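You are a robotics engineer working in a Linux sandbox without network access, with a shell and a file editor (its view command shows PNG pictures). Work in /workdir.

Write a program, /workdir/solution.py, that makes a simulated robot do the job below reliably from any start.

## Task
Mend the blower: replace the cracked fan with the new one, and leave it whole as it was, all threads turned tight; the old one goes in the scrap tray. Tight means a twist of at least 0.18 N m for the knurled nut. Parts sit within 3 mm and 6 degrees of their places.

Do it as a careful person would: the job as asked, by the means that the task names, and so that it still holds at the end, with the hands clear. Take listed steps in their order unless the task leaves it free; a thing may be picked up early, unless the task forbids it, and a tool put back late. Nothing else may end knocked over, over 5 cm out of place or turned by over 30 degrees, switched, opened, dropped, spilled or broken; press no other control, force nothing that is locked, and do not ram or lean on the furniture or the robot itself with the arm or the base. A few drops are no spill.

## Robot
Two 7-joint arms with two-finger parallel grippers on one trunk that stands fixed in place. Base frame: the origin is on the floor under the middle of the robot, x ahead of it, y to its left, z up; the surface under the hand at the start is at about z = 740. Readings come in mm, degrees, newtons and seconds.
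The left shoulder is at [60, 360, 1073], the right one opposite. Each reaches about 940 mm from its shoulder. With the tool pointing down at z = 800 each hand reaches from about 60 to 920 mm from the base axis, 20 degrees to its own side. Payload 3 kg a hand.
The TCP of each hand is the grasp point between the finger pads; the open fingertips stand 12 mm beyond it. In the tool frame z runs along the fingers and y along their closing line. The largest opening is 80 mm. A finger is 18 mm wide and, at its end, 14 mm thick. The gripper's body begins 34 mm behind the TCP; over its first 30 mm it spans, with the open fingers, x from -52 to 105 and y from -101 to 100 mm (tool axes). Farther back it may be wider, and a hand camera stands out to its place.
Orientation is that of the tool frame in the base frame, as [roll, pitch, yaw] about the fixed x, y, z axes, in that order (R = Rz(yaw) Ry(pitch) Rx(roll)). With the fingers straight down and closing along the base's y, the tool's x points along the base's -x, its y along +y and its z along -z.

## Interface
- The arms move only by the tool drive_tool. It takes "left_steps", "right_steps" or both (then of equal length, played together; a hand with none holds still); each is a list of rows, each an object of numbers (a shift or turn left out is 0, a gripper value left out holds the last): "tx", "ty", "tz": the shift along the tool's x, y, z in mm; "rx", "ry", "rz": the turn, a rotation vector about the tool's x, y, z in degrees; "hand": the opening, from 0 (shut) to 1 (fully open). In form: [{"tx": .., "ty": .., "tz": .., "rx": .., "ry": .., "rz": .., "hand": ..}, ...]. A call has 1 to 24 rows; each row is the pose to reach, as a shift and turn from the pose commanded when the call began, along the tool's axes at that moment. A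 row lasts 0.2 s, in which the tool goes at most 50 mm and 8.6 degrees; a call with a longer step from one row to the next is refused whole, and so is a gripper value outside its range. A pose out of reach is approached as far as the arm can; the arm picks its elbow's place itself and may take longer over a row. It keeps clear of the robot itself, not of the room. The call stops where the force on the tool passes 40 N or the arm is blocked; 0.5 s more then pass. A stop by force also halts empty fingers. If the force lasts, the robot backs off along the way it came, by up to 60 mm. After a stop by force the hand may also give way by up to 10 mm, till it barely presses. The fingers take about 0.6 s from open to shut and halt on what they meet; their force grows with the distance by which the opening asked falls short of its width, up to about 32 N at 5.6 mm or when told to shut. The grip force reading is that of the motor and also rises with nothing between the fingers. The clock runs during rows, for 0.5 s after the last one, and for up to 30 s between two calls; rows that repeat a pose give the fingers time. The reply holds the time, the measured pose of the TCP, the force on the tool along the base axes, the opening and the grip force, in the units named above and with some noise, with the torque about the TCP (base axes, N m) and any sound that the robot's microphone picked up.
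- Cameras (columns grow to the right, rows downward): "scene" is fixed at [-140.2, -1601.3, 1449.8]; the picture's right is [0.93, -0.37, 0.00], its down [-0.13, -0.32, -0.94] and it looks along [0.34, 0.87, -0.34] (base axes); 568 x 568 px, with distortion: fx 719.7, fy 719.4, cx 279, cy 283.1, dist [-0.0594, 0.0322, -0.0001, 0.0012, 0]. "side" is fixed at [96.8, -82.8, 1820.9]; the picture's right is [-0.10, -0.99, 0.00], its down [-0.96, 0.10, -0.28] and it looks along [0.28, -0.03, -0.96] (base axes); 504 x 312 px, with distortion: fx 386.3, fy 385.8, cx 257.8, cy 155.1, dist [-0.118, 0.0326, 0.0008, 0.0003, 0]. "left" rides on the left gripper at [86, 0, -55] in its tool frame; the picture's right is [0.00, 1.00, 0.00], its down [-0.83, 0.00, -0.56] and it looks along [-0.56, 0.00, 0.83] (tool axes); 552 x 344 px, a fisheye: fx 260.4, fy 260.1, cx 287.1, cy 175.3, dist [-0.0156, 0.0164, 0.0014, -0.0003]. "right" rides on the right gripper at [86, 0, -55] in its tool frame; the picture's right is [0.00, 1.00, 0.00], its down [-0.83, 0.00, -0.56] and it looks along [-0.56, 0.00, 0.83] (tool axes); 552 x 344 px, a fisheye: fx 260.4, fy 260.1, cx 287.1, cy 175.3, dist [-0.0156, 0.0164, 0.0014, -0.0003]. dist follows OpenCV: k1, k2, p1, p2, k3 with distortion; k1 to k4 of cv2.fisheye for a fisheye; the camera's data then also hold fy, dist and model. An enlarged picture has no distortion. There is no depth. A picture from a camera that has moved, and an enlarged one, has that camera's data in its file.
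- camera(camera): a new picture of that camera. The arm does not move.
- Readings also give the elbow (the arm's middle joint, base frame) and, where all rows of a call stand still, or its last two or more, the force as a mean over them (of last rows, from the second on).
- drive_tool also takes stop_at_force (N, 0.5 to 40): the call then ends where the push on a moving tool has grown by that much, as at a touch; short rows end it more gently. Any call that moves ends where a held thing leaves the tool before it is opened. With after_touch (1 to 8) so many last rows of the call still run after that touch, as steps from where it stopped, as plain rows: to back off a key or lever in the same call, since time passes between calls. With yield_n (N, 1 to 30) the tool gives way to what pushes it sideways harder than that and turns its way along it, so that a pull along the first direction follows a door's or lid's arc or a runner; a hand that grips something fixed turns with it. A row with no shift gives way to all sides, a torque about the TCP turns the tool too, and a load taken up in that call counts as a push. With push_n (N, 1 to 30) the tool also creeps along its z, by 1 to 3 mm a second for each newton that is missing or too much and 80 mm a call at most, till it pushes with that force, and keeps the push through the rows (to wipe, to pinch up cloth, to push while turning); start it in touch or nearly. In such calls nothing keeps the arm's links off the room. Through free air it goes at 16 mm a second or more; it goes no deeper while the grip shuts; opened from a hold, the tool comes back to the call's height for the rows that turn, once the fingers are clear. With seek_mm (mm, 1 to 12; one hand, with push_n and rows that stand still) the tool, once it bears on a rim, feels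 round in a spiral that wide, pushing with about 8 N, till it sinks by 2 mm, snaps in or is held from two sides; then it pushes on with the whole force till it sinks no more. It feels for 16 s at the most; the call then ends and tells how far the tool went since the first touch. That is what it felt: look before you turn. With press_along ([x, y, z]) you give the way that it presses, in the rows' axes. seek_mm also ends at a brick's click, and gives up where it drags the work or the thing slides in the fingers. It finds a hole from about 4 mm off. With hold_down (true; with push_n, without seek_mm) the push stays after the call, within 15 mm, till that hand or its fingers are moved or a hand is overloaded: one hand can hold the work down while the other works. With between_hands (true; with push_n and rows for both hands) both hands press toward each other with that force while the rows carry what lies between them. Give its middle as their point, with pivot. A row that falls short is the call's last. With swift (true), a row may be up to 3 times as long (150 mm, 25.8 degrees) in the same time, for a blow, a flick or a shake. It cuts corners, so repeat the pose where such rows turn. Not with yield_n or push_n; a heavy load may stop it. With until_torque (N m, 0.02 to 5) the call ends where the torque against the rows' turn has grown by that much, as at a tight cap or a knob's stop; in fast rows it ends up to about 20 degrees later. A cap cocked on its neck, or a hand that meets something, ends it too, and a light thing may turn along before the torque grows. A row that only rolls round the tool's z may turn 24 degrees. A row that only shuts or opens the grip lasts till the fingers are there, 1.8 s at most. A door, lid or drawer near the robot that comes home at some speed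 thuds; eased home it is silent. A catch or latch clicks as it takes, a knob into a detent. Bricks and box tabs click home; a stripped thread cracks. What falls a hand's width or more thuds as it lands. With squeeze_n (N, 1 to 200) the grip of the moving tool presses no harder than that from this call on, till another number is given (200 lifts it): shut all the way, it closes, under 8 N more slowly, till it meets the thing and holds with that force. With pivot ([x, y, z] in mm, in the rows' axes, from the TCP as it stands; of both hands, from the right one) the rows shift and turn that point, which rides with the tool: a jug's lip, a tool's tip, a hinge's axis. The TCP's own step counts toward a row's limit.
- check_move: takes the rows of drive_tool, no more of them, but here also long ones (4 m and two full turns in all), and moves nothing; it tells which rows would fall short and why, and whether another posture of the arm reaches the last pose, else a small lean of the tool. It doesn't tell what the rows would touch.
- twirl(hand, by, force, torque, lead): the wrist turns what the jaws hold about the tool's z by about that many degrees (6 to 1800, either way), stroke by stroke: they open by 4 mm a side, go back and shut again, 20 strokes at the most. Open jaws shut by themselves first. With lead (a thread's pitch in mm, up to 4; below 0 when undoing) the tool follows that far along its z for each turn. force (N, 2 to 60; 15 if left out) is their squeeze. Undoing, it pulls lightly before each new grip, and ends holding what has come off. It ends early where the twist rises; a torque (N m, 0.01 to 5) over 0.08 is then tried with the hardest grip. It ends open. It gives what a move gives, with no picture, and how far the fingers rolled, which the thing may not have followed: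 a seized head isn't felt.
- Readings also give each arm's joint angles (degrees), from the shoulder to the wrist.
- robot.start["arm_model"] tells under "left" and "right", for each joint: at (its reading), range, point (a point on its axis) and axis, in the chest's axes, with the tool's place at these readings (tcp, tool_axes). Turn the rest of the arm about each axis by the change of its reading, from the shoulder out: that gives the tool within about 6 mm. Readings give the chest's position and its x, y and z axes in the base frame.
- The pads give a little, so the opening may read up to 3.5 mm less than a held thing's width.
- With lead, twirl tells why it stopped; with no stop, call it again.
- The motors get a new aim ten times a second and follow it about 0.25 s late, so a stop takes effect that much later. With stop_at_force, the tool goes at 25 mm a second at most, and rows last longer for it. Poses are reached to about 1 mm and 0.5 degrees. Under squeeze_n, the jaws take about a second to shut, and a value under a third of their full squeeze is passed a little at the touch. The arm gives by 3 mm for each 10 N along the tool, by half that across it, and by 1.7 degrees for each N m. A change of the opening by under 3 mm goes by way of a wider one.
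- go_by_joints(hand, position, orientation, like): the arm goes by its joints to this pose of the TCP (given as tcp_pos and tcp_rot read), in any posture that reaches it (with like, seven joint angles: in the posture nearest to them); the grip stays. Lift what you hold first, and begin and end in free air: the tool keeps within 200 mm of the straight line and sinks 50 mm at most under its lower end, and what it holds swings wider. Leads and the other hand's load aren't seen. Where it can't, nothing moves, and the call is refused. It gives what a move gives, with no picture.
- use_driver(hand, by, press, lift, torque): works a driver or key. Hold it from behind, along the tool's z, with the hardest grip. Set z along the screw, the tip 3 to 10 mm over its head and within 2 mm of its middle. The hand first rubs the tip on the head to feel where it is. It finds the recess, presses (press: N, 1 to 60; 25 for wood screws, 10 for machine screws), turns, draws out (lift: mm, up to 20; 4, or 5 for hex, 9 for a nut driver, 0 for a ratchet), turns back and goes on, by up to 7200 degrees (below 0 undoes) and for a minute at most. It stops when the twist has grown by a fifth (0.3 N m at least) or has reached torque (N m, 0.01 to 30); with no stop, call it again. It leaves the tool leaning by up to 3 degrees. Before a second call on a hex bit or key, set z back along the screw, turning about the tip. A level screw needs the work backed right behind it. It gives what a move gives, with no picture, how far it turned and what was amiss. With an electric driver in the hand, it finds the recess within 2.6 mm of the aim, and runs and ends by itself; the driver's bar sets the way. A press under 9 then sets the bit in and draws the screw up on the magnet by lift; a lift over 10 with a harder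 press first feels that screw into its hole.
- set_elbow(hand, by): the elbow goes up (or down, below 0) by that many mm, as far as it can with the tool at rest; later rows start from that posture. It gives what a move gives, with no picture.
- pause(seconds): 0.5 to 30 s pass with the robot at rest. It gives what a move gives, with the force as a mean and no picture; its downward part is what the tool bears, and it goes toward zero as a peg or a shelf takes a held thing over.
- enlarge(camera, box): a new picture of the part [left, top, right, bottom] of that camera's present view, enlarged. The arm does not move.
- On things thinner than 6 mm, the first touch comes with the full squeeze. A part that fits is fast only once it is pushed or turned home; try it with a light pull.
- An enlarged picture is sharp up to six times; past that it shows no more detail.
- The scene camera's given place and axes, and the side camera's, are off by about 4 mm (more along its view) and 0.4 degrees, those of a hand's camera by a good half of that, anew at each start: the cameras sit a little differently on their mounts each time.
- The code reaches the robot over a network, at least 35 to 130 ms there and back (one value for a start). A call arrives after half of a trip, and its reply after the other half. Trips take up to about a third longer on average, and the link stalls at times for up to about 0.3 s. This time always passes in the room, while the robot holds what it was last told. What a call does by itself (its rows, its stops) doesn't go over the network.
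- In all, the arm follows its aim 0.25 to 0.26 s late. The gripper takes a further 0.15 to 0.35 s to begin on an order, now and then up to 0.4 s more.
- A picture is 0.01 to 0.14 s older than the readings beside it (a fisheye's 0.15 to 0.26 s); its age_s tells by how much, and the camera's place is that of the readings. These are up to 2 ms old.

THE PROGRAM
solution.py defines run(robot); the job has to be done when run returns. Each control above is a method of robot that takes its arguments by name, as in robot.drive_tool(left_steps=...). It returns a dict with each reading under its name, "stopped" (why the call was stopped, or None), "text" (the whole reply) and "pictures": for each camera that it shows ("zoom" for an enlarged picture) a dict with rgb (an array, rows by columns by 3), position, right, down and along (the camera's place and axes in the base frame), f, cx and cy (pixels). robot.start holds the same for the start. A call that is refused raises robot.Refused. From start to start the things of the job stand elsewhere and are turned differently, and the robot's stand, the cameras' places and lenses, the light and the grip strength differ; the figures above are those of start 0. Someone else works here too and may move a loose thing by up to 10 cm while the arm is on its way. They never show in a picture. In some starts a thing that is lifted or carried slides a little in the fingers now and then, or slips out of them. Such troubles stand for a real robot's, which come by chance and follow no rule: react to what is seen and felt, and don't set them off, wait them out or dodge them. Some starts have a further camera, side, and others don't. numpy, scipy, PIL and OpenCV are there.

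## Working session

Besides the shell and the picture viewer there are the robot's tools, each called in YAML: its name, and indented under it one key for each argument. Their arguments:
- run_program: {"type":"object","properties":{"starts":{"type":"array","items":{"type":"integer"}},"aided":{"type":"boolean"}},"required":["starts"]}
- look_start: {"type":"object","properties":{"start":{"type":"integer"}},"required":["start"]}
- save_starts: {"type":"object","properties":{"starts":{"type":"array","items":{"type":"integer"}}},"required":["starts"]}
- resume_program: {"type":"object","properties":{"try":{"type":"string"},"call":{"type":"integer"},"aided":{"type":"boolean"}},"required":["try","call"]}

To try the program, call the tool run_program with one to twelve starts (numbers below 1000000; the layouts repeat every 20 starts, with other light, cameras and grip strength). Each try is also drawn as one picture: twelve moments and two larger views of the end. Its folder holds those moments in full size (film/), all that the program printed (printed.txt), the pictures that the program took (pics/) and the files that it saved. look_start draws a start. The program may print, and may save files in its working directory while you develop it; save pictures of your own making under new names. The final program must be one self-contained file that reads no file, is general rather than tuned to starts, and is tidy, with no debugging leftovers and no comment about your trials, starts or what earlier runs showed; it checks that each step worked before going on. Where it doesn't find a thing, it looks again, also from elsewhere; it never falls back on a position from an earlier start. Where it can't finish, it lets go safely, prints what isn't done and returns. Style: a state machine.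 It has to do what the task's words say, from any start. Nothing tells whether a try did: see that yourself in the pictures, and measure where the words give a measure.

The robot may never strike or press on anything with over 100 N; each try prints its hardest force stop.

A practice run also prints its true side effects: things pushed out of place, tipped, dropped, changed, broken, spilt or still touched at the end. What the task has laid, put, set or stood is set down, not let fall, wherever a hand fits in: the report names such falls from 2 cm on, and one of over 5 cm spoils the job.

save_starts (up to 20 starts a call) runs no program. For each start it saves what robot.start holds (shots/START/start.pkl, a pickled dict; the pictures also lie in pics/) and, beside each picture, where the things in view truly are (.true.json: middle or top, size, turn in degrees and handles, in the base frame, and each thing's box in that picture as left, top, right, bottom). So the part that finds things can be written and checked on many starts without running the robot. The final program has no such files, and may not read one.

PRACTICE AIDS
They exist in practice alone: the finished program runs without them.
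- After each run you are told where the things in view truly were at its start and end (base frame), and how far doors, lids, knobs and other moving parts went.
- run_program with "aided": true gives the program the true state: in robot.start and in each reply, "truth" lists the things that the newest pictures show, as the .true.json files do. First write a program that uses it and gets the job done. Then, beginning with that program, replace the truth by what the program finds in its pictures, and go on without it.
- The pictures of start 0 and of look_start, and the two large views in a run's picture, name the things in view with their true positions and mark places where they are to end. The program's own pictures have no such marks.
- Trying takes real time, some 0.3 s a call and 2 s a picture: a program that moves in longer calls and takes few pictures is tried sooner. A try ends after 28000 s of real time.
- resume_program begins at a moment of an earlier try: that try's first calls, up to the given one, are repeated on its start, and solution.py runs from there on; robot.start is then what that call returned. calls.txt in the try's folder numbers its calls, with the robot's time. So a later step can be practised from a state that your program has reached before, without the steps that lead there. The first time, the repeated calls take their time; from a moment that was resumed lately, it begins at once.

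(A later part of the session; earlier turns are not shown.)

```bash
cd /workdir; cat src/d_job.py
```

```text
# ---------------------------------------------------------------- the job

THREAD_PITCH = 1.25
WALL_RADIUS = 89.7
SHAFT_TIP_Z = RIM_Z - 9.0
TIGHTENING_TORQUE = 0.27
OVER_BLOWER_Z = RIM_Z + 60.0
LOOKOUT_Z = BENCH_Z + 245.0
OVER_ALL_Z = BENCH_Z + 325.0
LEAST_SUPPORT = 0.45
UNDER_RING_Z = BENCH_Z + 50.0


def measure(view, shape, near, reach, rises=(0.0,), slack=(3.0, 1.0, 0.0)):
    """The pose of a part that stands about upright near a place, or by one of these rises over it."""
    cell = 0.8 if shape.circles[0][0] > 50 else 0.4
    votes = [vote_circles([view], shape, near + rise * UP, UP, reach, cell) for rise in rises]
    top, axis, _ = fit_circles([view], shape, likeliest(votes), slack)
    return Pose(top, axis, vote_circles([view], shape, top, axis, cell, cell).support)


def find(view, shape, near, reach):
    """Roughly where a part stands upright, at the height of near and within reach of it; or None."""
    if shape is NUT:
        pose, least = find_nut([view], near, reach)[0], 0.5
    elif shape in (NEW_FAN, OLD_FAN):
        pose, least = find_fan(view, 'white' if shape is NEW_FAN else 'tan', near, reach)[0], 0.55
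    else:
        pose, least = vote_circles([view], shape, near, UP, reach, 2.0), 0.3
    return pose if pose.support >= least else None


Step = namedtuple('Step', 'aim part again')


class Job:
    """The state machine. Each state is a method that returns the next state."""

    STEPS = {
        'survey': Step('find the blower, the new fan and the tray', None, 'survey'),
        'pull_guard': Step('take the guard off', 'guard', 'pull_guard'),
        'park_guard': Step('lay the guard aside', 'guard', 'pull_guard'),
        'undo_nut': Step('undo the nut', 'nut', 'undo_nut'),
        'park_nut': Step('lay the nut aside', 'nut', 'undo_nut'),
        'pull_old_fan': Step('take the cracked fan out', 'old_fan', 'pull_old_fan'),
        'scrap_old_fan': Step('lay the cracked fan in the scrap tray', 'old_fan', 'pull_old_fan'),
        'pick_new_fan': Step('pick up the new fan', 'new_fan', 'pick_new_fan'),
        'bring_new_fan': Step('bring the new fan to the shaft', 'new_fan', 'pick_new_fan'),
        'seat_new_fan': Step('slide the new fan home', 'new_fan', 'pick_new_fan'),
        'pick_nut': Step('pick up the nut', 'nut', 'pick_nut'),
        'turn_nut_over': Step('turn the nut over', 'nut', 'pick_nut'),
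        'bring_nut': Step('bring the nut to the shaft', 'nut', 'pick_nut'),
        'start_nut': Step('start the nut on its thread', 'nut', 'pick_nut'),
        'run_nut_down': Step('run the nut down', 'nut', 'pick_nut'),
        'tighten_nut': Step('tighten the nut', 'nut', 'pick_nut'),
        'pick_guard': Step('pick up the guard', 'guard', 'pick_guard'),
        'bring_guard': Step('bring the guard to the housing', 'guard', 'pick_guard'),
        'press_guard': Step('press the guard on', 'guard', 'pick_guard'),
    }
    MOST_RECOVERIES = 10

    def __init__(self, robot):
        self.link = Link(robot)
        self.left, self.right = Arm(self.link, 'left'), Arm(self.link, 'right')
        self.guard, self.new_fan = Part(GUARD, self.left), Part(NEW_FAN, self.left)
        self.housing, self.nut, self.old_fan = (Part(shape, self.right) for shape in (HOUSING, NUT, OLD_FAN))
        self.parts = (self.guard, self.nut, self.old_fan, self.new_fan)
        self.tray = self.bench = self.blade_turn = self.blower_home = None
        self.bad_spots, self.tipped_over, self.vain_reaches = [], [], 0
        self.nut_upside_down = False
        self.step = self.STEPS['survey']

    def run(self):
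        state, recoveries = 'survey', Counter()
        while state != 'done':
            self.step = self.STEPS.get(state, self.step)
            try:
                state = getattr(self, state)()
            except Trouble as trouble:
                print(f'Could not {self.step.aim}: {trouble}.')
                state = 'recover'
            if state == 'recover':
                recoveries[self.step.again] += 1
                if recoveries[self.step.again] > self.MOST_RECOVERIES:
                    state = 'give_up'

    # ------------------------------------------------------------ getting about

    def travel(self, arm, to, yaw, pitch=0.0, opening=None):
        """Bring an empty hand to a pose, over whatever stands in between."""
        if apart(arm.tcp, to) < 45 and (abs(yaw - arm.yaw) < 20 or min(arm.tcp[2], to[2]) > RIM_Z):
            height = min(arm.tcp[2], to[2])
        elif self.bench and self.bench.way_width(arm.tcp, to) > 150:
            height = OVER_BLOWER_Z
        else:
            height = OVER_ALL_Z
        if arm.tcp[2] < height - 5:
            arm.move(at_height(arm.tcp, height))
        arm.swing(yaw, pace=23.0)
        if to[2] < height - 5:
            arm.move(at_height(to, height), yaw, pitch)
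        arm.move(to, yaw, pitch, opening=opening)

    def stand_aside(self, arm):
        """Take a hand out of the other's way."""
        rest = np.array([430.0, 500.0 * arm.sign, OVER_ALL_Z])
        if np.linalg.norm(arm.tcp - rest) > 30:
            self.travel(arm, rest, 0.0, opening=80.0)

    def other(self, arm):
        return self.right if arm is self.left else self.left

    def hover(self, arm, top, yaw=None, over=55.0):
        """Put the hand where its camera sees all of a part."""
        self.stand_aside(self.other(arm))
        if yaw is None:
            yaw = 0.0 if top[2] > RIM_Z - 40 else self.easy_yaw(arm, top)
        self.travel(arm, arm.within_reach(top + over * UP + 25.0 * tool_axes(yaw, 0)[:, 0]), yaw, opening=80.0)

    def easy_yaw(self, arm, top):
        return self.bench.best_stance(arm, top, self.housing.top)[0]

    def seat(self, shape):
        """Where the top of a part belongs on the blower."""
        return at_height(self.housing.top, shape.seat)

    def on_blower(self, part):
        """Whether a part is on the blower's axis, if not yet home."""
        return (apart(part.top, self.housing.top) < 4 and part.tilt < 4
                and -3 < part.top[2] - part.shape.seat < 14)

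    def riders(self):
        return [part for part in self.parts if self.on_blower(part)]

    def note_blower(self, place, riders):
        """The blower stands at this place, and these parts with it."""
        for part in (self.housing, *riders):
            part.place(at_height(place, part.top[2]))

    # ------------------------------------------------------------ looking

    def close_up(self, arm, shape, top, **options):
        view = arm.look_closely(top + shape.circles[0][1] * UP, shape.circles[0][0] + 14)
        return measure(view, shape, top, 12.0, **options)

    def sight(self, arm, part):
        """Hover over a part that should stand upright, and measure where it is."""
        shape = part.shape
        for _ in range(5):
            self.hover(arm, part.top)
            pose = self.close_up(arm, shape, part.top) if arm.calibrated else None
            measured = pose and pose.support > LEAST_SUPPORT
            if not measured:
                pose = find(arm.look(), shape, part.top, 130.0) or self.search(arm, shape, part.top)
            if not pose:
                break
            shift = apart(pose.top, part.top)
            part.place(at_height(pose.top, part.top[2]))
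            if measured and shift < 7:
                return
            if not arm.calibrated and shift < 25:
                self.calibrate(arm, part)
        raise Trouble(f'the {shape.name} is not to be seen where it was')

    def sight_blower(self, arm):
        """Measure where the housing stands."""
        riders = self.riders()
        self.sight(arm, self.housing)
        self.note_blower(self.housing.top, riders)

    def search(self, arm, shape, near):
        """Look for an upright part from higher up, and from several sides."""
        for ahead, aside, z in ((-30, 0, 0), (-120, 120, 80), (-60, -120, 40)):
            place = np.array([np.clip(near[0] + ahead, 330, 620), near[1] + aside * arm.sign, OVER_ALL_Z + z])
            self.travel(arm, arm.within_reach(place), 0.0, 12.0, opening=80.0)
            pose = find(arm.look(), shape, near, 450.0)
            if pose:
                return pose
        return None

    def calibrate(self, arm, part):
        """Find how the camera sits on its mount, from views of a large round part from three sides."""
        shape = part.shape
        views, poses = [], []
        for yaw, over in ((-180.0 * arm.sign, 55.0), (-90.0 * arm.sign, 120.0), (0.0, 55.0)):
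            self.hover(arm, part.top, yaw, over)
            views.append(arm.look_closely(part.top + shape.circles[0][1] * UP, shape.circles[0][0] + 14))
            poses.append(measure(views[-1], shape, part.top, 15.0, range(-8, 9, 2), slack=(3.0, 3.0, 0.0)))
        top = at_height((poses[0].top + poses[2].top) / 2, part.top[2])
        arm.mount[:3] = views[2].tool.T @ (top - poses[2].top)
        pose = fit_circles(views, shape, Pose(top, UP, 0), (2.0, 0.0, 0.0), calibrate=True)
        if pose.support < 0.35:
            arm.mount[:] = 0
            raise Trouble(f'the views of the {shape.name} do not agree')
        part.place(pose.top)
        arm.calibrated = True

    def look_about(self, arm, part, near):
        """Look from up to three sides for a part that lies near a place, in whatever way; its likeliest pose.

        It stands upright if two views, taking it so, put it at the same place.
        """
        shape, views, close_views, upright = part.shape, [], [], []
        for yaw in (0.0, -90.0 * arm.sign, -180.0 * arm.sign):
            self.hover(arm, at_height(near, LOOKOUT_Z), yaw, over=0.0)
            views.append(arm.look())
            for z in [shape.seat] * (apart(near, self.housing.top) < 200) + [BENCH_Z + shape.height]:
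                rough = find(views[-1], shape, at_height(near, z), 150.0)
                pose = rough and self.close_up(arm, shape, rough.top, rises=range(-4, 15, 2), slack=(3.0, 3.0, 3.0))
                if pose and pose.support > 0.62:
                    if any(np.linalg.norm((pose.top - top) * (1, 1, 0.5)) < 2.5 for top in upright):
                        return pose
                    upright.append(pose.top)
            close_views.append(arm.look_closely(at_height(near, RIM_Z - 50), 150.0))
        others = [other.top for other in self.parts if other is not part and not self.on_blower(other)]
        if shape is not NUT:
            return find_askew(close_views, shape, at_height(near, RIM_Z - 30), 120.0, others)
        patch = find_loose_nut(views, near, 150.0)
        on_hub = patch.top[2] > RIM_Z - 25 and apart(patch.top, self.housing.top) < 25
        return find_askew(close_views, shape, patch.top, 20.0, others) if on_hub else patch

    def track_down(self, arm, part):
        """Find a part that has fallen or been moved. A nut that shows nowhere may be hidden in the blower."""
        shape = part.shape
        arm.move(at_height(arm.tcp, max(arm.tcp[2], LOOKOUT_Z)))
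        pose = self.look_about(arm, part, part.top)
        if pose.support < 0.42:
            rough = self.search(arm, shape, at_height(part.top, BENCH_Z + shape.height))
            if rough:
                pose = likeliest([pose, self.look_about(arm, part, rough.top)])
        if pose.support >= 0.42:
            part.place(pose.top, pose.axis)
        elif shape is NUT:
            glimpsed = pose.support > 0.05 and apart(pose.top, self.housing.top) < BASE_SIDE
            part.place(pose.top if glimpsed else at_height(self.housing.top, BASE_Z), heading(0))
        else:
            raise Trouble(f'the {shape.name} is nowhere to be seen')

    def check_home(self, arm, part, within):
        """Look whether a part that has just been let go sits in its place on the blower."""
        shape = part.shape
        self.hover(arm, at_height(self.housing.top, max(shape.seat, RIM_Z)))
        if shape is not GUARD:
            self.sight_blower(arm)
        pose = self.close_up(arm, shape, self.seat(shape), rises=range(-2, 9, 2), slack=(3.0, 3.0, 3.0))
        if pose.support < LEAST_SUPPORT:
            raise Trouble(f'the {shape.name} is not to be seen on the blower')
        part.place(pose.top, pose.axis)
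        if not self.on_blower(part) or part.top[2] > shape.seat + within or part.tilt > 2:
            raise Trouble(f'the {shape.name} is not home')

    # ------------------------------------------------------------ handling

    def take(self, arm, part, yaw=None, pitch=0.0, standoff=18.0):
        """Come down on a part that has just been sighted, and grip it."""
        yaw = arm.yaw if yaw is None else yaw
        place, back = part.top + part.shape.grip * UP, -tool_axes(yaw, pitch)[:, 2]
        self.travel(arm, place + standoff * back, yaw, pitch, opening=part.shape.width + 18)
        if not arm.feel(place - arm.tcp, 6.0, pace=4.0):
            arm.settle(place, yaw, pitch)
        elif (arm.tcp - place) @ back > 4:
            raise Trouble(f'the fingers met something over the {part.shape.name}')
        arm.grip(part)

    def leave(self, arm):
        """Let go of the held part and rise from it."""
        arm.release(arm.held.shape.width + 18)
        arm.move(arm.tcp + 30 * UP, pace=15.0)

    def carry(self, arm, to, yaw):
        """Take the held part to over a place, just clear of the blower."""
        part = arm.held
        height = RIM_Z + 10 + part.shape.radius / 10 + part.depth
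        if arm.tcp[2] < height - 3:
            if apart(arm.tcp, self.housing.top) > 200:
                arm.move(at_height(arm.tcp, height), pace=20.0)
            elif arm.feel((height - arm.tcp[2]) * UP, 10.0 if part.tilt < 4 else 5.0, pace=5.0):
                raise Trouble(f'the {part.shape.name} sticks')
        arm.swing(yaw, pace=15.0)
        arm.move(at_height(to, height), yaw, pace=25.0)

    def set_down(self, arm, place):
        """Lower the held part until the bench or the tray takes it at this place."""
        part = arm.held
        top = place + part.shape.height * UP
        arm.move(place + (part.depth + 20) * UP, pace=20.0)
        if not arm.feel((top[2] - 10 - arm.tcp[2]) * UP, 3.0, pace=2.0):
            raise Trouble(f'nothing took the weight of the {part.shape.name}')
        part.place(top)
        self.leave(arm)

    def park(self, arm):
        """Lay the held part on a free piece of bench."""
        shape = arm.held.shape
        others = [(part.top, part.shape.radius + 60) for part in self.parts if part is not arm.held and part.lies_flat]
        spot = self.bench.free_spot(arm, max(shape.radius, 30.0), self.housing.top, others + self.bad_spots)
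        try:
            self.carry(arm, spot, self.easy_yaw(arm, spot + shape.height * UP))
            self.set_down(arm, spot)
        except Trouble:
            if arm.held:
                self.bad_spots.append((spot, 40.0))
            raise

    def line_up(self, arm, yaw, foot_z, most_tilt):
        """Bring the held part onto the blower's axis, its foot at this height."""
< truncated lines 308-371 >
...s."""
        self.note_blower(self.housing.top + arm.tcp - start, self.riders())
        arm.release(30.0)
        arm.move(arm.tcp + 30 * UP, pace=15.0)
        self.sight_blower(arm)

    def tip_blower(self, arm, edge):
        """Tip the blower slowly over the edge of its base that faces this way, draw it back a little, stand it up."""
        self.grip_wall(arm, -edge)
        start, pivot = arm.tcp, at_height(self.housing.top + BASE_SIDE / 2 * edge, BENCH_Z)
        turns = Rotation.from_rotvec(np.outer(range(0, 41, 2), np.cross(UP, edge)), degrees=True).as_matrix()
        poses = [(pivot + turn @ (start - pivot), turn @ arm.axes) for turn in turns]
        arm.follow(poses[1:], stop_at_force=25.0)
        reached = round(angle_between(-arm.axes[:, 2], UP) / 2)
        arm.feel(-20 * edge, 20.0)
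        back = (arm.tcp - poses[reached][0]) @ edge * edge
        arm.follow([(place + back, axes) for place, axes in poses[reached::-1] + poses[:1]])
        self.leave_wall(arm, start)

    def shift_blower(self, arm, place):
        """Draw the blower over the bench to a place."""
        shift = (place - self.housing.top) * (1, 1, 0)
        self.grip_wall(arm, shift / np.linalg.norm(shift))
        start = arm.tcp
        arm.feel(shift, 25.0, pace=4.0)
        self.leave_wall(arm, start)

    # ------------------------------------------------------------ states

    def survey(self):
        views = []
        for x, y in ((475.0, 280.0), (400.0, 400.0), (560.0, 220.0)):
            for arm in (self.left, self.right):
                self.travel(arm, np.array([x, y * arm.sign, BENCH_Z + 490]), 0.0, 12.0, opening=80.0)
            views += [self.left.look(), self.right.look()]
            middle = np.array([550.0, 0.0, 0.0])
            guard, fan = ([find(view, shape, at_height(middle, z), 600.0) for view in views]
                          for shape, z in ((GUARD, GUARD.seat), (NEW_FAN, BENCH_Z + NEW_FAN.height)))
            tray, tray_turn = max((find_tray(view, middle, 700.0) for view in views), key=lambda seen: seen[0].support)
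            if any(guard) and any(fan) and tray.support > 0.6:
                guard, fan = (likeliest(filter(None, poses)).top for poses in (guard, fan))
                self.tray = tray.top
                self.new_fan.place(fan)
                for part in (self.housing, self.old_fan, self.nut, self.guard):
                    part.place(at_height(guard, part.shape.seat))
                self.bench = BenchMap(views, guard, fan, tray.top, tray_turn)
                return 'pull_guard'
        raise Trouble('not all of them are in view')

    def pull_guard(self):
        arm = self.left
        if self.guard.lies_flat:
            return 'undo_nut'
        self.sight(arm, self.guard)
        self.note_blower(self.guard.top, (self.nut, self.old_fan))
        self.take(arm, self.guard)
        if arm.feel(20 * UP, 25.0):
            raise Trouble('the guard sticks')
        return 'park_guard'

    def park_guard(self):
        self.park(self.left)
        self.sight(self.left, self.guard)
        return 'undo_nut'

    def undo_nut(self):
        arm = self.nut.arm
        if self.nut.lies_flat:
            return 'pull_old_fan'
        self.sight_blower(arm)
        if self.blade_turn is None:
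            self.blade_turn = find_fan(arm.look(), 'tan', self.seat(OLD_FAN), 10.0)[1]
        low, high = arm.yaw_range(self.housing.top)
        self.take(arm, self.nut, low)
        for _ in range(16):
            near_end = self.nut.top[2] > NUT.seat + 4.5
            if near_end and not self.is_fast(arm, 7.0):
                return 'park_nut'
            if arm.yaw > low + 10:
                self.regrip_nut(low)
            self.turn_nut(high, until_torque=0.15 if near_end else 1.0)
        raise Trouble('the nut does not come off')

    def park_nut(self):
        self.park(self.nut.arm)
        self.sight(self.nut.arm, self.nut)
        return 'pull_old_fan'

    def pull_old_fan(self):
        self.sight(self.right, self.old_fan)
        self.take(self.right, self.old_fan)
        return 'scrap_old_fan'

    def scrap_old_fan(self):
        arm = self.right
        self.carry(arm, self.tray, self.easy_yaw(arm, self.tray + 10 * UP))
        pose, _ = find_tray(arm.look(), self.tray, 130.0)
        if pose.support < 0.2:
            raise Trouble('the tray is not in view')
        self.tray = pose.top
        arm.move(at_height(self.tray, arm.tcp[2]))
        self.set_down(arm, at_height(self.tray, TRAY_FLOOR_Z))
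        self.sight(arm, self.old_fan)
        if apart(self.old_fan.top, self.tray) > 30:
            raise Trouble('the cracked fan is not in the tray')
        return 'pick_new_fan'

    def pick_new_fan(self):
        arm = self.left
        self.sight_blower(arm)
        self.sight(arm, self.new_fan)
        if self.on_blower(self.new_fan):
            self.take(arm, self.new_fan)
            return 'seat_new_fan'
        self.new_fan.turn = find_fan(arm.look(), 'white', self.new_fan.top, 10.0)[1]
        self.take(arm, self.new_fan)
        return 'bring_new_fan'

    def bring_new_fan(self):
        yaw = wrapped(self.blade_turn - self.new_fan.turn + 30, 120.0) - 30
        self.line_up(self.left, yaw, SHAFT_TIP_Z + 5, 5.0)
        return 'seat_new_fan'

    def seat_new_fan(self):
        arm = self.left
        if not arm.feel((NEW_FAN.seat + 4 - arm.held_top[2]) * UP, 5.0):
            arm.feel(-8 * UP, 4.0, pace=0.8)
        if arm.held_top[2] > NEW_FAN.seat + 2:
            arm.drive([{}, {}], push_n=10.0, seek_mm=4.0)
        if abs(arm.held_top[2] - NEW_FAN.seat) > 3:
            raise Trouble('the fan does not slide down the shaft')
        self.leave(arm)
        self.check_home(arm, self.new_fan, 3.5)
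        return 'pick_nut'

    def pick_nut(self):
        arm = self.nut.arm
        self.sight_blower(arm)
        self.sight(arm, self.nut)
        if self.on_blower(self.nut):
            self.take(arm, self.nut, arm.yaw_range(self.housing.top)[1])
            return 'start_nut'
        self.take(arm, self.nut)
        return 'turn_nut_over' if self.nut_upside_down else 'bring_nut'

    def turn_nut_over(self):
        """The hands meet fingertip to fingertip, and the other one takes the nut by its other face."""
        giver, taker = self.nut.arm, self.other(self.nut.arm)
        spots = {arm: np.array([430.0, 150.0 * arm.sign, OVER_ALL_Z]) for arm in (giver, taker)}
        giver.move(at_height(giver.tcp, OVER_ALL_Z))
        giver.move(spots[giver], -90.0 * giver.sign)
        taker.move(spots[taker], 0.0, opening=NUT.width + 18)
        try:
            giver.bank(90.0)
            taker.bank(90.0)
            giver.feel(100 * giver.axes[:, 2], 10.0, pace=5.0)
            for gap in (40.0, 0.0, 0.0):
                aim = giver.held_top + (NUT.height + NUT.grip + gap) * giver.axes[:, 2]
                if taker.feel(aim - taker.tcp, 8.0, pace=5.0):
                    raise Trouble('the hands met each other')
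            taker.grip(self.nut)
            giver.release(NUT.width + 18)
            self.nut.arm, self.nut_upside_down = taker, False
        finally:
            for arm in (giver, taker):
                arm.feel(spots[arm] - arm.tcp, 15.0, pace=5.0)
                arm.bank(0.0)
            self.stand_aside(self.other(self.nut.arm))
        return 'bring_nut'

    def bring_nut(self):
        arm = self.nut.arm
        self.line_up(arm, arm.yaw_range(self.housing.top)[1], SHAFT_TIP_Z + 4, 3.0)
        return 'start_nut'

    def start_nut(self):
        arm = self.nut.arm
        low, high = arm.yaw_range(self.housing.top)
        for _ in range(3):
            if not arm.feel(-13 * UP, 4.0, pace=2.0):
                break
            arm.roll(low, push_n=4.0, until_torque=0.15)
            self.nut.place(at_height(self.housing.top, arm.held_top[2]))
            if self.is_fast(arm):
                return 'run_nut_down'
            arm.roll(high)
        self.nut_upside_down = True
        raise Trouble('the thread does not catch, so the nut may be upside down')

    def run_nut_down(self):
        low, high = self.nut.arm.yaw_range(self.housing.top)
        for _ in range(14):
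            self.regrip_nut(high)
            near_seat = self.nut.top[2] < NUT.seat + 3.2
            if not self.turn_nut(low, pace=12.0 if near_seat else 23.0, until_torque=0.12) and near_seat:
                return 'tighten_nut'
        raise Trouble('the nut does not come to its seat')

    def tighten_nut(self):
        arm = self.nut.arm
        self.nut.place(self.seat(NUT))
        self.regrip_nut(arm.yaw_range(self.housing.top)[1] - 100)
        reply = self.link.act('twirl', hand=arm.side, by=720.0, torque=TIGHTENING_TORQUE, lead=THREAD_PITCH, force=30.0)
        self.leave(arm)
        if 'rose to the torque' not in reply['text']:
            raise Trouble('the twist did not rise')
        self.check_home(arm, self.nut, 3.2)
        return 'pick_guard'

    def pick_guard(self):
        arm = self.left
        if self.on_blower(self.guard):
            self.sight(arm, self.guard)
            self.take(arm, self.guard)
            return 'press_guard'
        self.sight_blower(arm)
        self.housing.turn = find_base(arm.look(), self.housing.top)
        self.sight(arm, self.guard)
        self.take(arm, self.guard)
        return 'bring_guard'

    def bring_guard(self):
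        arm = self.left
        self.line_up(arm, float(np.clip(-self.guard.turn, *arm.yaw_range(self.housing.top))), RIM_Z + 4, 5.0)
        spokes = find_spokes(arm.look_closely(self.guard.top, GUARD.radius + 14), self.guard.top)
        yaw, pitch = arm.yaw + wrapped(self.housing.turn - spokes, 360 / SPOKES), arm.pitch
        arm.settle(self.guard.top - tool_axes(yaw, pitch) @ arm.hold, yaw, pitch, within=0.6)
        return 'press_guard'

    def press_guard(self):
        arm = self.left
        arm.feel((GUARD.seat - 6 - arm.held_top[2]) * UP, 10.0, pace=2.0)
        if 'snap' not in str(self.link.readings.get('heard')) and not self.is_fast(arm):
            raise Trouble('the guard has not snapped on')
        self.leave(arm)
        self.check_home(arm, self.guard, 2.5)
        self.stand_aside(arm)
        print('The blower is mended.')
        return 'done'

    def recover(self):
        """After trouble: empty the hand and find the step's part again."""
        if not self.step.part:
            return self.step.again
        part = getattr(self, self.step.part)
        self.let_go(part.arm)
        riders = self.riders()
        self.track_down(part.arm, part)
        if part.tilt < 2.5 and abs(part.top[2] - part.shape.seat) < 2.5:
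            self.note_blower(part.top, riders)
        distance = apart(part.top, self.housing.top)
        if part is self.nut and (part.tilt > 80 or part.top[2] < UNDER_RING_Z):
            if distance < self.room_for_nut() - 8:
                return 'free_nut'
            if part.tilt > 80:
                return 'topple_nut'
        in_the_open = part.lies_flat and distance > 190 and self.blower_home is None
        return self.step.again if in_the_open or self.on_blower(part) else 'put_straight'

    def room_for_nut(self):
        """How far from the blower's axis a nut on the bench must lie for the hand to get at it."""
        return (160.0 if self.nut.lies_flat else 180.0) + 20.0 * min(self.vain_reaches, 3)

    def free_nut(self):
        """Tip a nut out of the blower, or draw the blower away from a nut that lies beside it."""
        arm = self.right
        self.sight_blower(arm)
        self.hover(arm, at_height(self.housing.top, LOOKOUT_Z), over=0.0)
        self.housing.turn = find_base(arm.look(), self.housing.top)
        edges = [heading(self.housing.turn + quarter) for quarter in range(0, 360, 90)]
        way = (self.nut.top - self.housing.top) * (1, 1, 0)
        edge = max(edges, key=way.dot)
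        if self.blower_home is None:
            self.blower_home = self.housing.top
        if way @ edge > BASE_SIDE / 2 + 8:
            self.shift_blower(arm, self.nut.top - way * self.room_for_nut() / np.linalg.norm(way))
            return 'recover'
        if way @ edge < BASE_SIDE / 2 - 12:
            downhill = np.cross(UP, way) if self.nut.top[2] > UNDER_RING_Z else way
            edge = max(edges, key=lambda side: side @ (downhill - (0, 30, 0))
                       - 200 * sum(side @ tried > 0.8 for tried in self.tipped_over))
        self.tipped_over.append(edge)
        self.nut.place(self.nut.top + (BASE_SIDE / 2 - way @ edge) * edge)
        self.tip_blower(arm, edge)
        return 'recover'

    def topple_nut(self):
        """Push over a nut that stands on its edge, away from the blower."""
        arm, nut = self.nut.arm, self.nut
        self.vain_reaches += 1
        away = nut.axis * np.sign(nut.axis @ (nut.top - self.housing.top))
        start = at_height(nut.top - 28 * away, BENCH_Z + 36)
        yaw = self.easy_yaw(arm, start)
        self.travel(arm, start + 30 * UP, yaw, opening=0.0)
        if arm.feel(start - arm.tcp, 6.0, pace=4.0) or arm.feel(32 * away, 6.0):
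            raise Trouble('the fingers met something beside the nut')
        self.vain_reaches = 0
        return 'recover'

    def put_straight(self):
        """Take a part that lies awkwardly, as nearly along its axis as there is room for, and lay it flat."""
        part = getattr(self, self.step.part)
        arm = part.arm
        self.vain_reaches += 1
        yaw, pitch = self.bench.best_stance(arm, part.top, self.housing.top, part.axis, range(-15, 46, 5))
        self.travel(arm, at_height(part.top, LOOKOUT_Z), yaw, pitch)
        self.take(arm, part, yaw, pitch, standoff=50.0)
        self.vain_reaches = 0
        self.park(arm)
        self.sight(arm, part)
        self.tipped_over.clear()
        return self.step.again if self.blower_home is None else 'return_blower'

    def return_blower(self):
        self.sight_blower(self.right)
        if apart(self.housing.top, self.blower_home) > 15:
            self.shift_blower(self.right, self.blower_home)
        if apart(self.housing.top, self.blower_home) > 25:
            raise Trouble('the blower is not back in its place')
        self.blower_home = None
        return self.step.again

    def give_up(self):
        arms = (self.left, self.right)
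        chores = [partial(chore, arm) for arm in arms for chore in (self.let_go, self.lower_away)]
        if self.blower_home is not None:
            chores.append(self.return_blower)
        for chore in chores + [partial(self.stand_aside, arm) for arm in arms]:
            try:
                chore()
            except Trouble as trouble:
                print(f'Could not clear up: {trouble}.')
        steps = list(self.STEPS.values())
        print('Not done:', '; '.join(step.aim for step in steps[steps.index(self.step):]) + '.')
        return 'done'


def run(robot):
    Job(robot).run()
```

```bash
cd /workdir; sed -n 300,380p src/d_job.py; cat dev/flip.py dev/hooks.py dev/nutloop.py dev/show.sh dev/nl.sh
```

```text
            self.set_down(arm, spot)
        except Trouble:
            if arm.held:
                self.bad_spots.append((spot, 40.0))
            raise

    def line_up(self, arm, yaw, foot_z, most_tilt):
        """Bring the held part onto the blower's axis, its foot at this height."""
        part, shape = arm.held, arm.held.shape
        self.carry(arm, self.housing.top, yaw)
        pose = self.close_up(arm, shape, arm.tcp - shape.grip * UP, rises=range(-8, 5, 2), slack=(3.0, 3.0, 5.0))
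        if pose.support < 0.38 or angle_between(pose.axis, -arm.axes[:, 2]) > most_tilt:
            raise Trouble(f'the {shape.name} has shifted in the fingers')
        arm.hold = (pose.top - arm.tcp) @ arm.axes
        pitch = -math.degrees(math.asin(-(pose.axis @ arm.axes)[0]))
        top = at_height(self.housing.top, foot_z + shape.height)
        aim = top - tool_axes(yaw, pitch) @ arm.hold
        arm.move(aim + 10 * UP, yaw, pitch, pace=15.0)
        if arm.feel(aim - arm.tcp, 4.0):
            raise Trouble(f'the {shape.name} met something over the blower')
        arm.settle(aim, yaw, pitch, within=0.6)
        part.place(top)

    def regrip_nut(self, yaw):
        """Take a new hold of the nut on the shaft."""
        arm = self.nut.arm
        arm.release(NUT.width + 12)
        arm.roll(yaw)
        arm.settle(self.nut.top + NUT.grip * UP, yaw, within=0.9)
        arm.grip(self.nut)

    def turn_nut(self, yaw, **options):
        """One stroke along the thread; tells whether it went all the way."""
        arm, first_yaw = self.nut.arm, self.nut.arm.yaw
        through = arm.roll(yaw, (yaw - first_yaw) / 360 * THREAD_PITCH, **options)
        self.nut.top[2] = max(self.nut.top[2] + (arm.yaw - first_yaw) / 360 * THREAD_PITCH, NUT.seat)
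        return through

    @staticmethod
    def is_fast(arm, pull=4.0):
        """A light pull tells whether the blower has hold of the part in the hand."""
        before = arm.tcp
        fast = arm.feel(6 * UP, pull, pace=1.0) and arm.tcp[2] < before[2] + 2.5
        if fast:
            arm.move(before)
        return fast

    def let_go(self, arm):
        """Put down what a hand still holds: aside if it is free, else where it sticks."""
        if arm.held and not arm.feel(6 * UP, 4.0, pace=1.0):
            self.park(arm)
        if arm.held:
            self.leave(arm)

    def lower_away(self, arm):
        """As a last resort, set what a hand still holds on whatever is under it."""
        if arm.held:
            arm.feel((BENCH_Z - arm.tcp[2]) * UP, 3.0)
            self.leave(arm)

    def grip_wall(self, arm, side):
        """Grip the wall of the housing on the side that faces this way."""
        place = self.housing.top + WALL_RADIUS * side - 10 * UP
        yaw = wrapped(math.degrees(math.atan2(side[1], side[0])) + 90, 180.0)
        self.travel(arm, place + 30 * UP, yaw, opening=30.0)
        if arm.feel(place - arm.tcp, 6.0, pace=4.0):
            raise Trouble('the fingers met something over the housing')
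        arm.settle(place, yaw)
        arm.drive([{'hand': 0.0}])

    def leave_wall(self, arm, start):
        """Let go of the housing, which was gripped at start, and see where it stands."""
        self.note_blower(self.housing.top + arm.tcp - start, self.riders())
        arm.release(30.0)
        arm.move(arm.tcp + 30 * UP, pace=15.0)
        self.sight_blower(arm)

    def tip_blower(self, arm, edge):
        """Tip the blower slowly over the edge of its base that faces this way, draw it back a little, stand it up."""
        self.grip_wall(arm, -edge)
        start, pivot = arm.tcp, at_height(self.housing.top + BASE_SIDE / 2 * edge, BENCH_Z)

# ===== practice: turn the nut over right after it has come off =====
_pn0 = Job.park_nut
def _pn(s):
    if not _S.get('flipped'):
        _S['flipped'] = True
        s.carry(s.right, s.right.tcp, 0.0)
        LOG('INJECT flip'); s.turn_nut_over()
    return _pn0(s)
Job.park_nut = _pn


# ===== development hooks =====
import pickle as _pk, sys as _sys, io as _io, os as _os
np.set_printoptions(precision=1, suppress=True, linewidth=250)
_log = open('log.txt', 'w')
def LOG(*a): print(*a, file=_log, flush=True)
_print = print
def print(*a, **k):
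    _print(*a, **k)
    if 'file' not in k: _print('>>>', *a, file=_log, flush=True)
_S = {'n': 0, 'truth': {}, 'state': '', 'job': None}
_NAMES = {'housing': 'fan housing', 'guard': 'fan guard', 'nut': 'knurled nut', 'new fan': 'fan', 'cracked fan': 'cracked fan'}
def _top(t):
    xy = t['handles'][0] if 'handles' in t else t['centre']
    return np.array([xy[0], xy[1], t['foot_top_z'][1]])
class _Spy:
    def __init__(s, robot): s.r = robot; s.start = robot.start; s.Refused = robot.Refused
    def __getattr__(s, name):
        def call(**kw):
            o = getattr(s.r, name)(**kw)
            for t in o.get('truth') or []: _S['truth'][t['name']] = t
            if name not in ('camera', 'enlarge'):
                side = kw.get('hand') or ('left' if 'left_steps' in kw else 'right' if 'right_steps' in kw else _S.get('side', 'left')); _S['side'] = side
                rows = kw.get(side + '_steps', [])
                ls = o['text'].split('\n'); k = [i for i, l in enumerate(ls) if l.startswith('chest axes')]
                LOG('   %.1f %s %s n%d %s' % (o['clock'], side[0], name[:5], len(rows), {a: b for a, b in kw.items() if 'steps' not in a and a != 'hand'} or ''), o[side+'_tcp_pos'], o[side+'_tcp_rot'], 'F', o[side+'_contact_force'], 'T', o[side+'_ft_torque'][2], 'w', o[side+'_gripper_width'], o[side+'_gripper_force'], 'J', [round(a) for a in o[side+'_joint angles']], ' | '.join(ls[k[0]+1:])[:200] if k else '')
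            return o
        return call
_vinit = View.__init__
def _v(s, *a):
    _vinit(s, *a); _S['n'] += 1; s.n = _S['n']
    p = dict(s.picture); p['rgb'] = cv2.imencode('.png', p['rgb'][..., ::-1])[1]
    _pk.dump(dict(picture=p, tcp=s.tcp, tool=s.tool, opening=s.opening, mount=s.mount.copy(), truth=dict(_S['truth']), state=_S['state'], caller=_sys._getframe(2).f_code.co_name), open('v%03d.pkl' % s.n, 'wb'))
View.__init__ = _v
def _err(shape, pose):
    t = _S['truth'].get(_NAMES[shape.name])
    return '' if t is None else 'err %s tilt %s yaw %s' % (pose.top - _top(t), t['tilt'], t['yaw'])
_measure, _find = measure, find
def measure(view, shape, *a, **k):
    p = _measure(view, shape, *a, **k)
    LOG('  MEASURE v%d' % view.n, shape.name, p.top, 'axis', p.axis[:2]*57.3, 'sup %.2f' % p.support, 'intool', (p.top-view.tcp)@view.tool, _err(shape, p))
    with open('meas.pkl', 'ab') as f: _pk.dump((view.n, shape.name, tuple(p)), f)
    return p
def find(view, shape, *a, **k):
    p = _find(view, shape, *a, **k)
    LOG('  FIND v%d' % view.n, shape.name, *((p.top, 'sup %.2f' % p.support, _err(shape, p)) if p else ('none',)))
    return p
_fa = find_askew
def find_askew(views, shape, *a):
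    import time; t0 = time.time()
    p = _fa(views, shape, *a)
    LOG('  ASKEW', [v.n for v in views], shape.name, *((p.top, 'tilt %.0f az %.0f' % (angle_between(p.axis, UP), math.degrees(math.atan2(p.axis[1], p.axis[0]))), 'sup %.2f' % p.support) if p else ('none',)), _S['truth'].get(_NAMES[shape.name]), '%.0fs' % (time.time() - t0))
    return p
def _wrap(name):
    f = getattr(Job, name)
    def g(s):
        _S['state'] = name
        LOG('STATE', name, s.link.readings['clock'], '| ' + '; '.join('%s %s %s %s' % (n, _top(t), t['yaw'], t['tilt']) for n, t in _S['truth'].items() if n in _NAMES.values()), '| mounts', np.round(s.left.mount, 2).tolist(), np.round(s.right.mount, 2).tolist())
        if name == STOP_AT: raise SystemExit
        return f(s)
    setattr(Job, name, g)
for _n in [*Job.STEPS, 'recover', 'put_straight', 'free_nut', 'topple_nut', 'return_blower', 'give_up']: _wrap(_n)
Job.MOST_RECOVERIES = 10
STOP_AT = None
def run(robot):
    try: Job(_Spy(robot)).run()
    except SystemExit: pass
_fl = find_loose_nut
def find_loose_nut(views, *a):
    p = _fl(views, *a); t = _S['truth'].get('knurled nut') or {}
    LOG('  LOOSE', [v.n for v in views], p.top, 'dir %.0f' % math.degrees(math.atan2(p.axis[1], p.axis[0])), 'sup %.2f' % p.support, t.get('centre'), t.get('yaw'), t.get('tilt'), t.get('size'))
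    return p
_fb, _fs = find_base, find_spokes
def find_base(view, m):
    a = _fb(view, m); LOG('  BASE v%d' % view.n, a); return a
def find_spokes(view, m):
    a = _fs(view, m); LOG('  SPOKES v%d %.1f' % (view.n, a)); return a

# ===== practice: drop the nut again and again while it is carried off the blower =====
import random as _rnd
_park_nut = Job.park_nut
def _pn(s):
    arm = s.right; k = _S['drop'] = _S.get('drop', 0) + 1
    if k > _DROPS: return _park_nut(s)
    r = _rnd.Random(int(s.link.robot.start['right_contact_force'][0] * 1000 + s.housing.top[0] * 100 + s.link.readings['clock'] * 10))
    s.carry(arm, s.housing.top, 0.0)
    way, d, pace = heading(r.uniform(-150, -30)), r.uniform(*_RANGE), r.choice((12, 18, 25))
    n = int((d + 90) / pace) + 1; start = arm.tcp
    rows = [dict(zip(('tx', 'ty', 'tz'), map(float, arm.axes.T @ way * pace * (i + 1)))) for i in range(n)]
    rows[max(0, int(d / pace) - 1)]['hand'] = 36 / 80
    LOG('INJECT', k, 'd %.0f pace %d' % (d, pace), way)
    s.link.act('drive_tool', right_steps=rows)
    s.link.act('drive_tool', right_steps=[{'hand': 0.0}])
    part = arm.forget_hold(); part.place(start + way * (d + 10)); _S['fresh'] = True
    raise Trouble('practice drop')
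Job.park_nut = _pn
_pof = Job.pull_old_fan
def _po(s):
    if _S['drop'] > _DROPS or _S['drop'] == _DROPS and _FINISH: return _pof(s)
    LOG('RECOVERED', _S['drop'], s.link.readings['clock'])
    if _S['drop'] == _DROPS: raise SystemExit
    s.step = s.STEPS['park_nut'] = Step('lay the nut aside (%d)' % _S['drop'], 'right', 'nut', 'undo_nut')
    s.sight(s.right, s.nut); s.take(s.right, s.nut)
    _COUNT.clear()
    return 'park_nut'
Job.pull_old_fan = _po
_COUNT = Counter(); Counter = lambda: _COUNT
_DROPS, _RANGE, _FINISH = 2, (15, 100), True
#!/bin/bash
# show.sh run 'start pattern' nlines part [all]
awk "/$2/{f=1} f" runs/$1/log.txt | { [ -z "$5" ] && grep -vE "^   [0-9]" || cat; } | python3 -c "
import sys,re
for l in sys.stdin:
    l=l.rstrip()
    if l.startswith('STATE'):
        h,b=l.split('|')[:2]; l=h+'; '.join(x.strip() for x in b.split(';') if re.match(r'\s*(fan housing|$4) \[',x))
    l=re.sub(r\"'name'.*?'centre'\",'c',l); l=re.sub(r\"'size'.*?\]\",'',l)
    print(l[:215])
" | head -$3
#!/bin/bash
for d in runs/$1*; do s=${d#runs/}; echo == $s; dev/show.sh $s 'INJECT' 3000 'knurled nut' | grep -E "INJECT|STATE (free|topp|put|ret|give)|>>>|RECOV" | grep -v "practice drop" | python3 -c "
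import sys,re,math
last=None
for l in sys.stdin:
    m=re.match(r'STATE (\w+) \S+ fan housing \[(.*?)\] \S+ (\d+); knurled nut \[(.*?)\] \S+ (\d+)',l)
    if m:
        h=list(map(float,m[2].split())); n=list(map(float,m[4].split()))
        l=' %s(%s r%.0f a%.0f z%.0f t%s)'%(m[1][:6],'H%.0f,%.0f'%tuple(h[:2])+('' if m[3]=='0' else ' TILT'),math.hypot(n[0]-h[0],n[1]-h[1]),math.degrees(math.atan2(n[1]-h[1],n[0]-h[0])),n[2],m[5])
    elif l.startswith('INJECT'): l='\n'+' '.join(l.split()[1:6])+':'
    elif l.startswith('RECOV'): l=' OK'
    else: l=' ['+l.split(': ',1)[-1].strip()[:45]+']'
    if l!=last: print(l,end='')
    last=l
print()"; done
```

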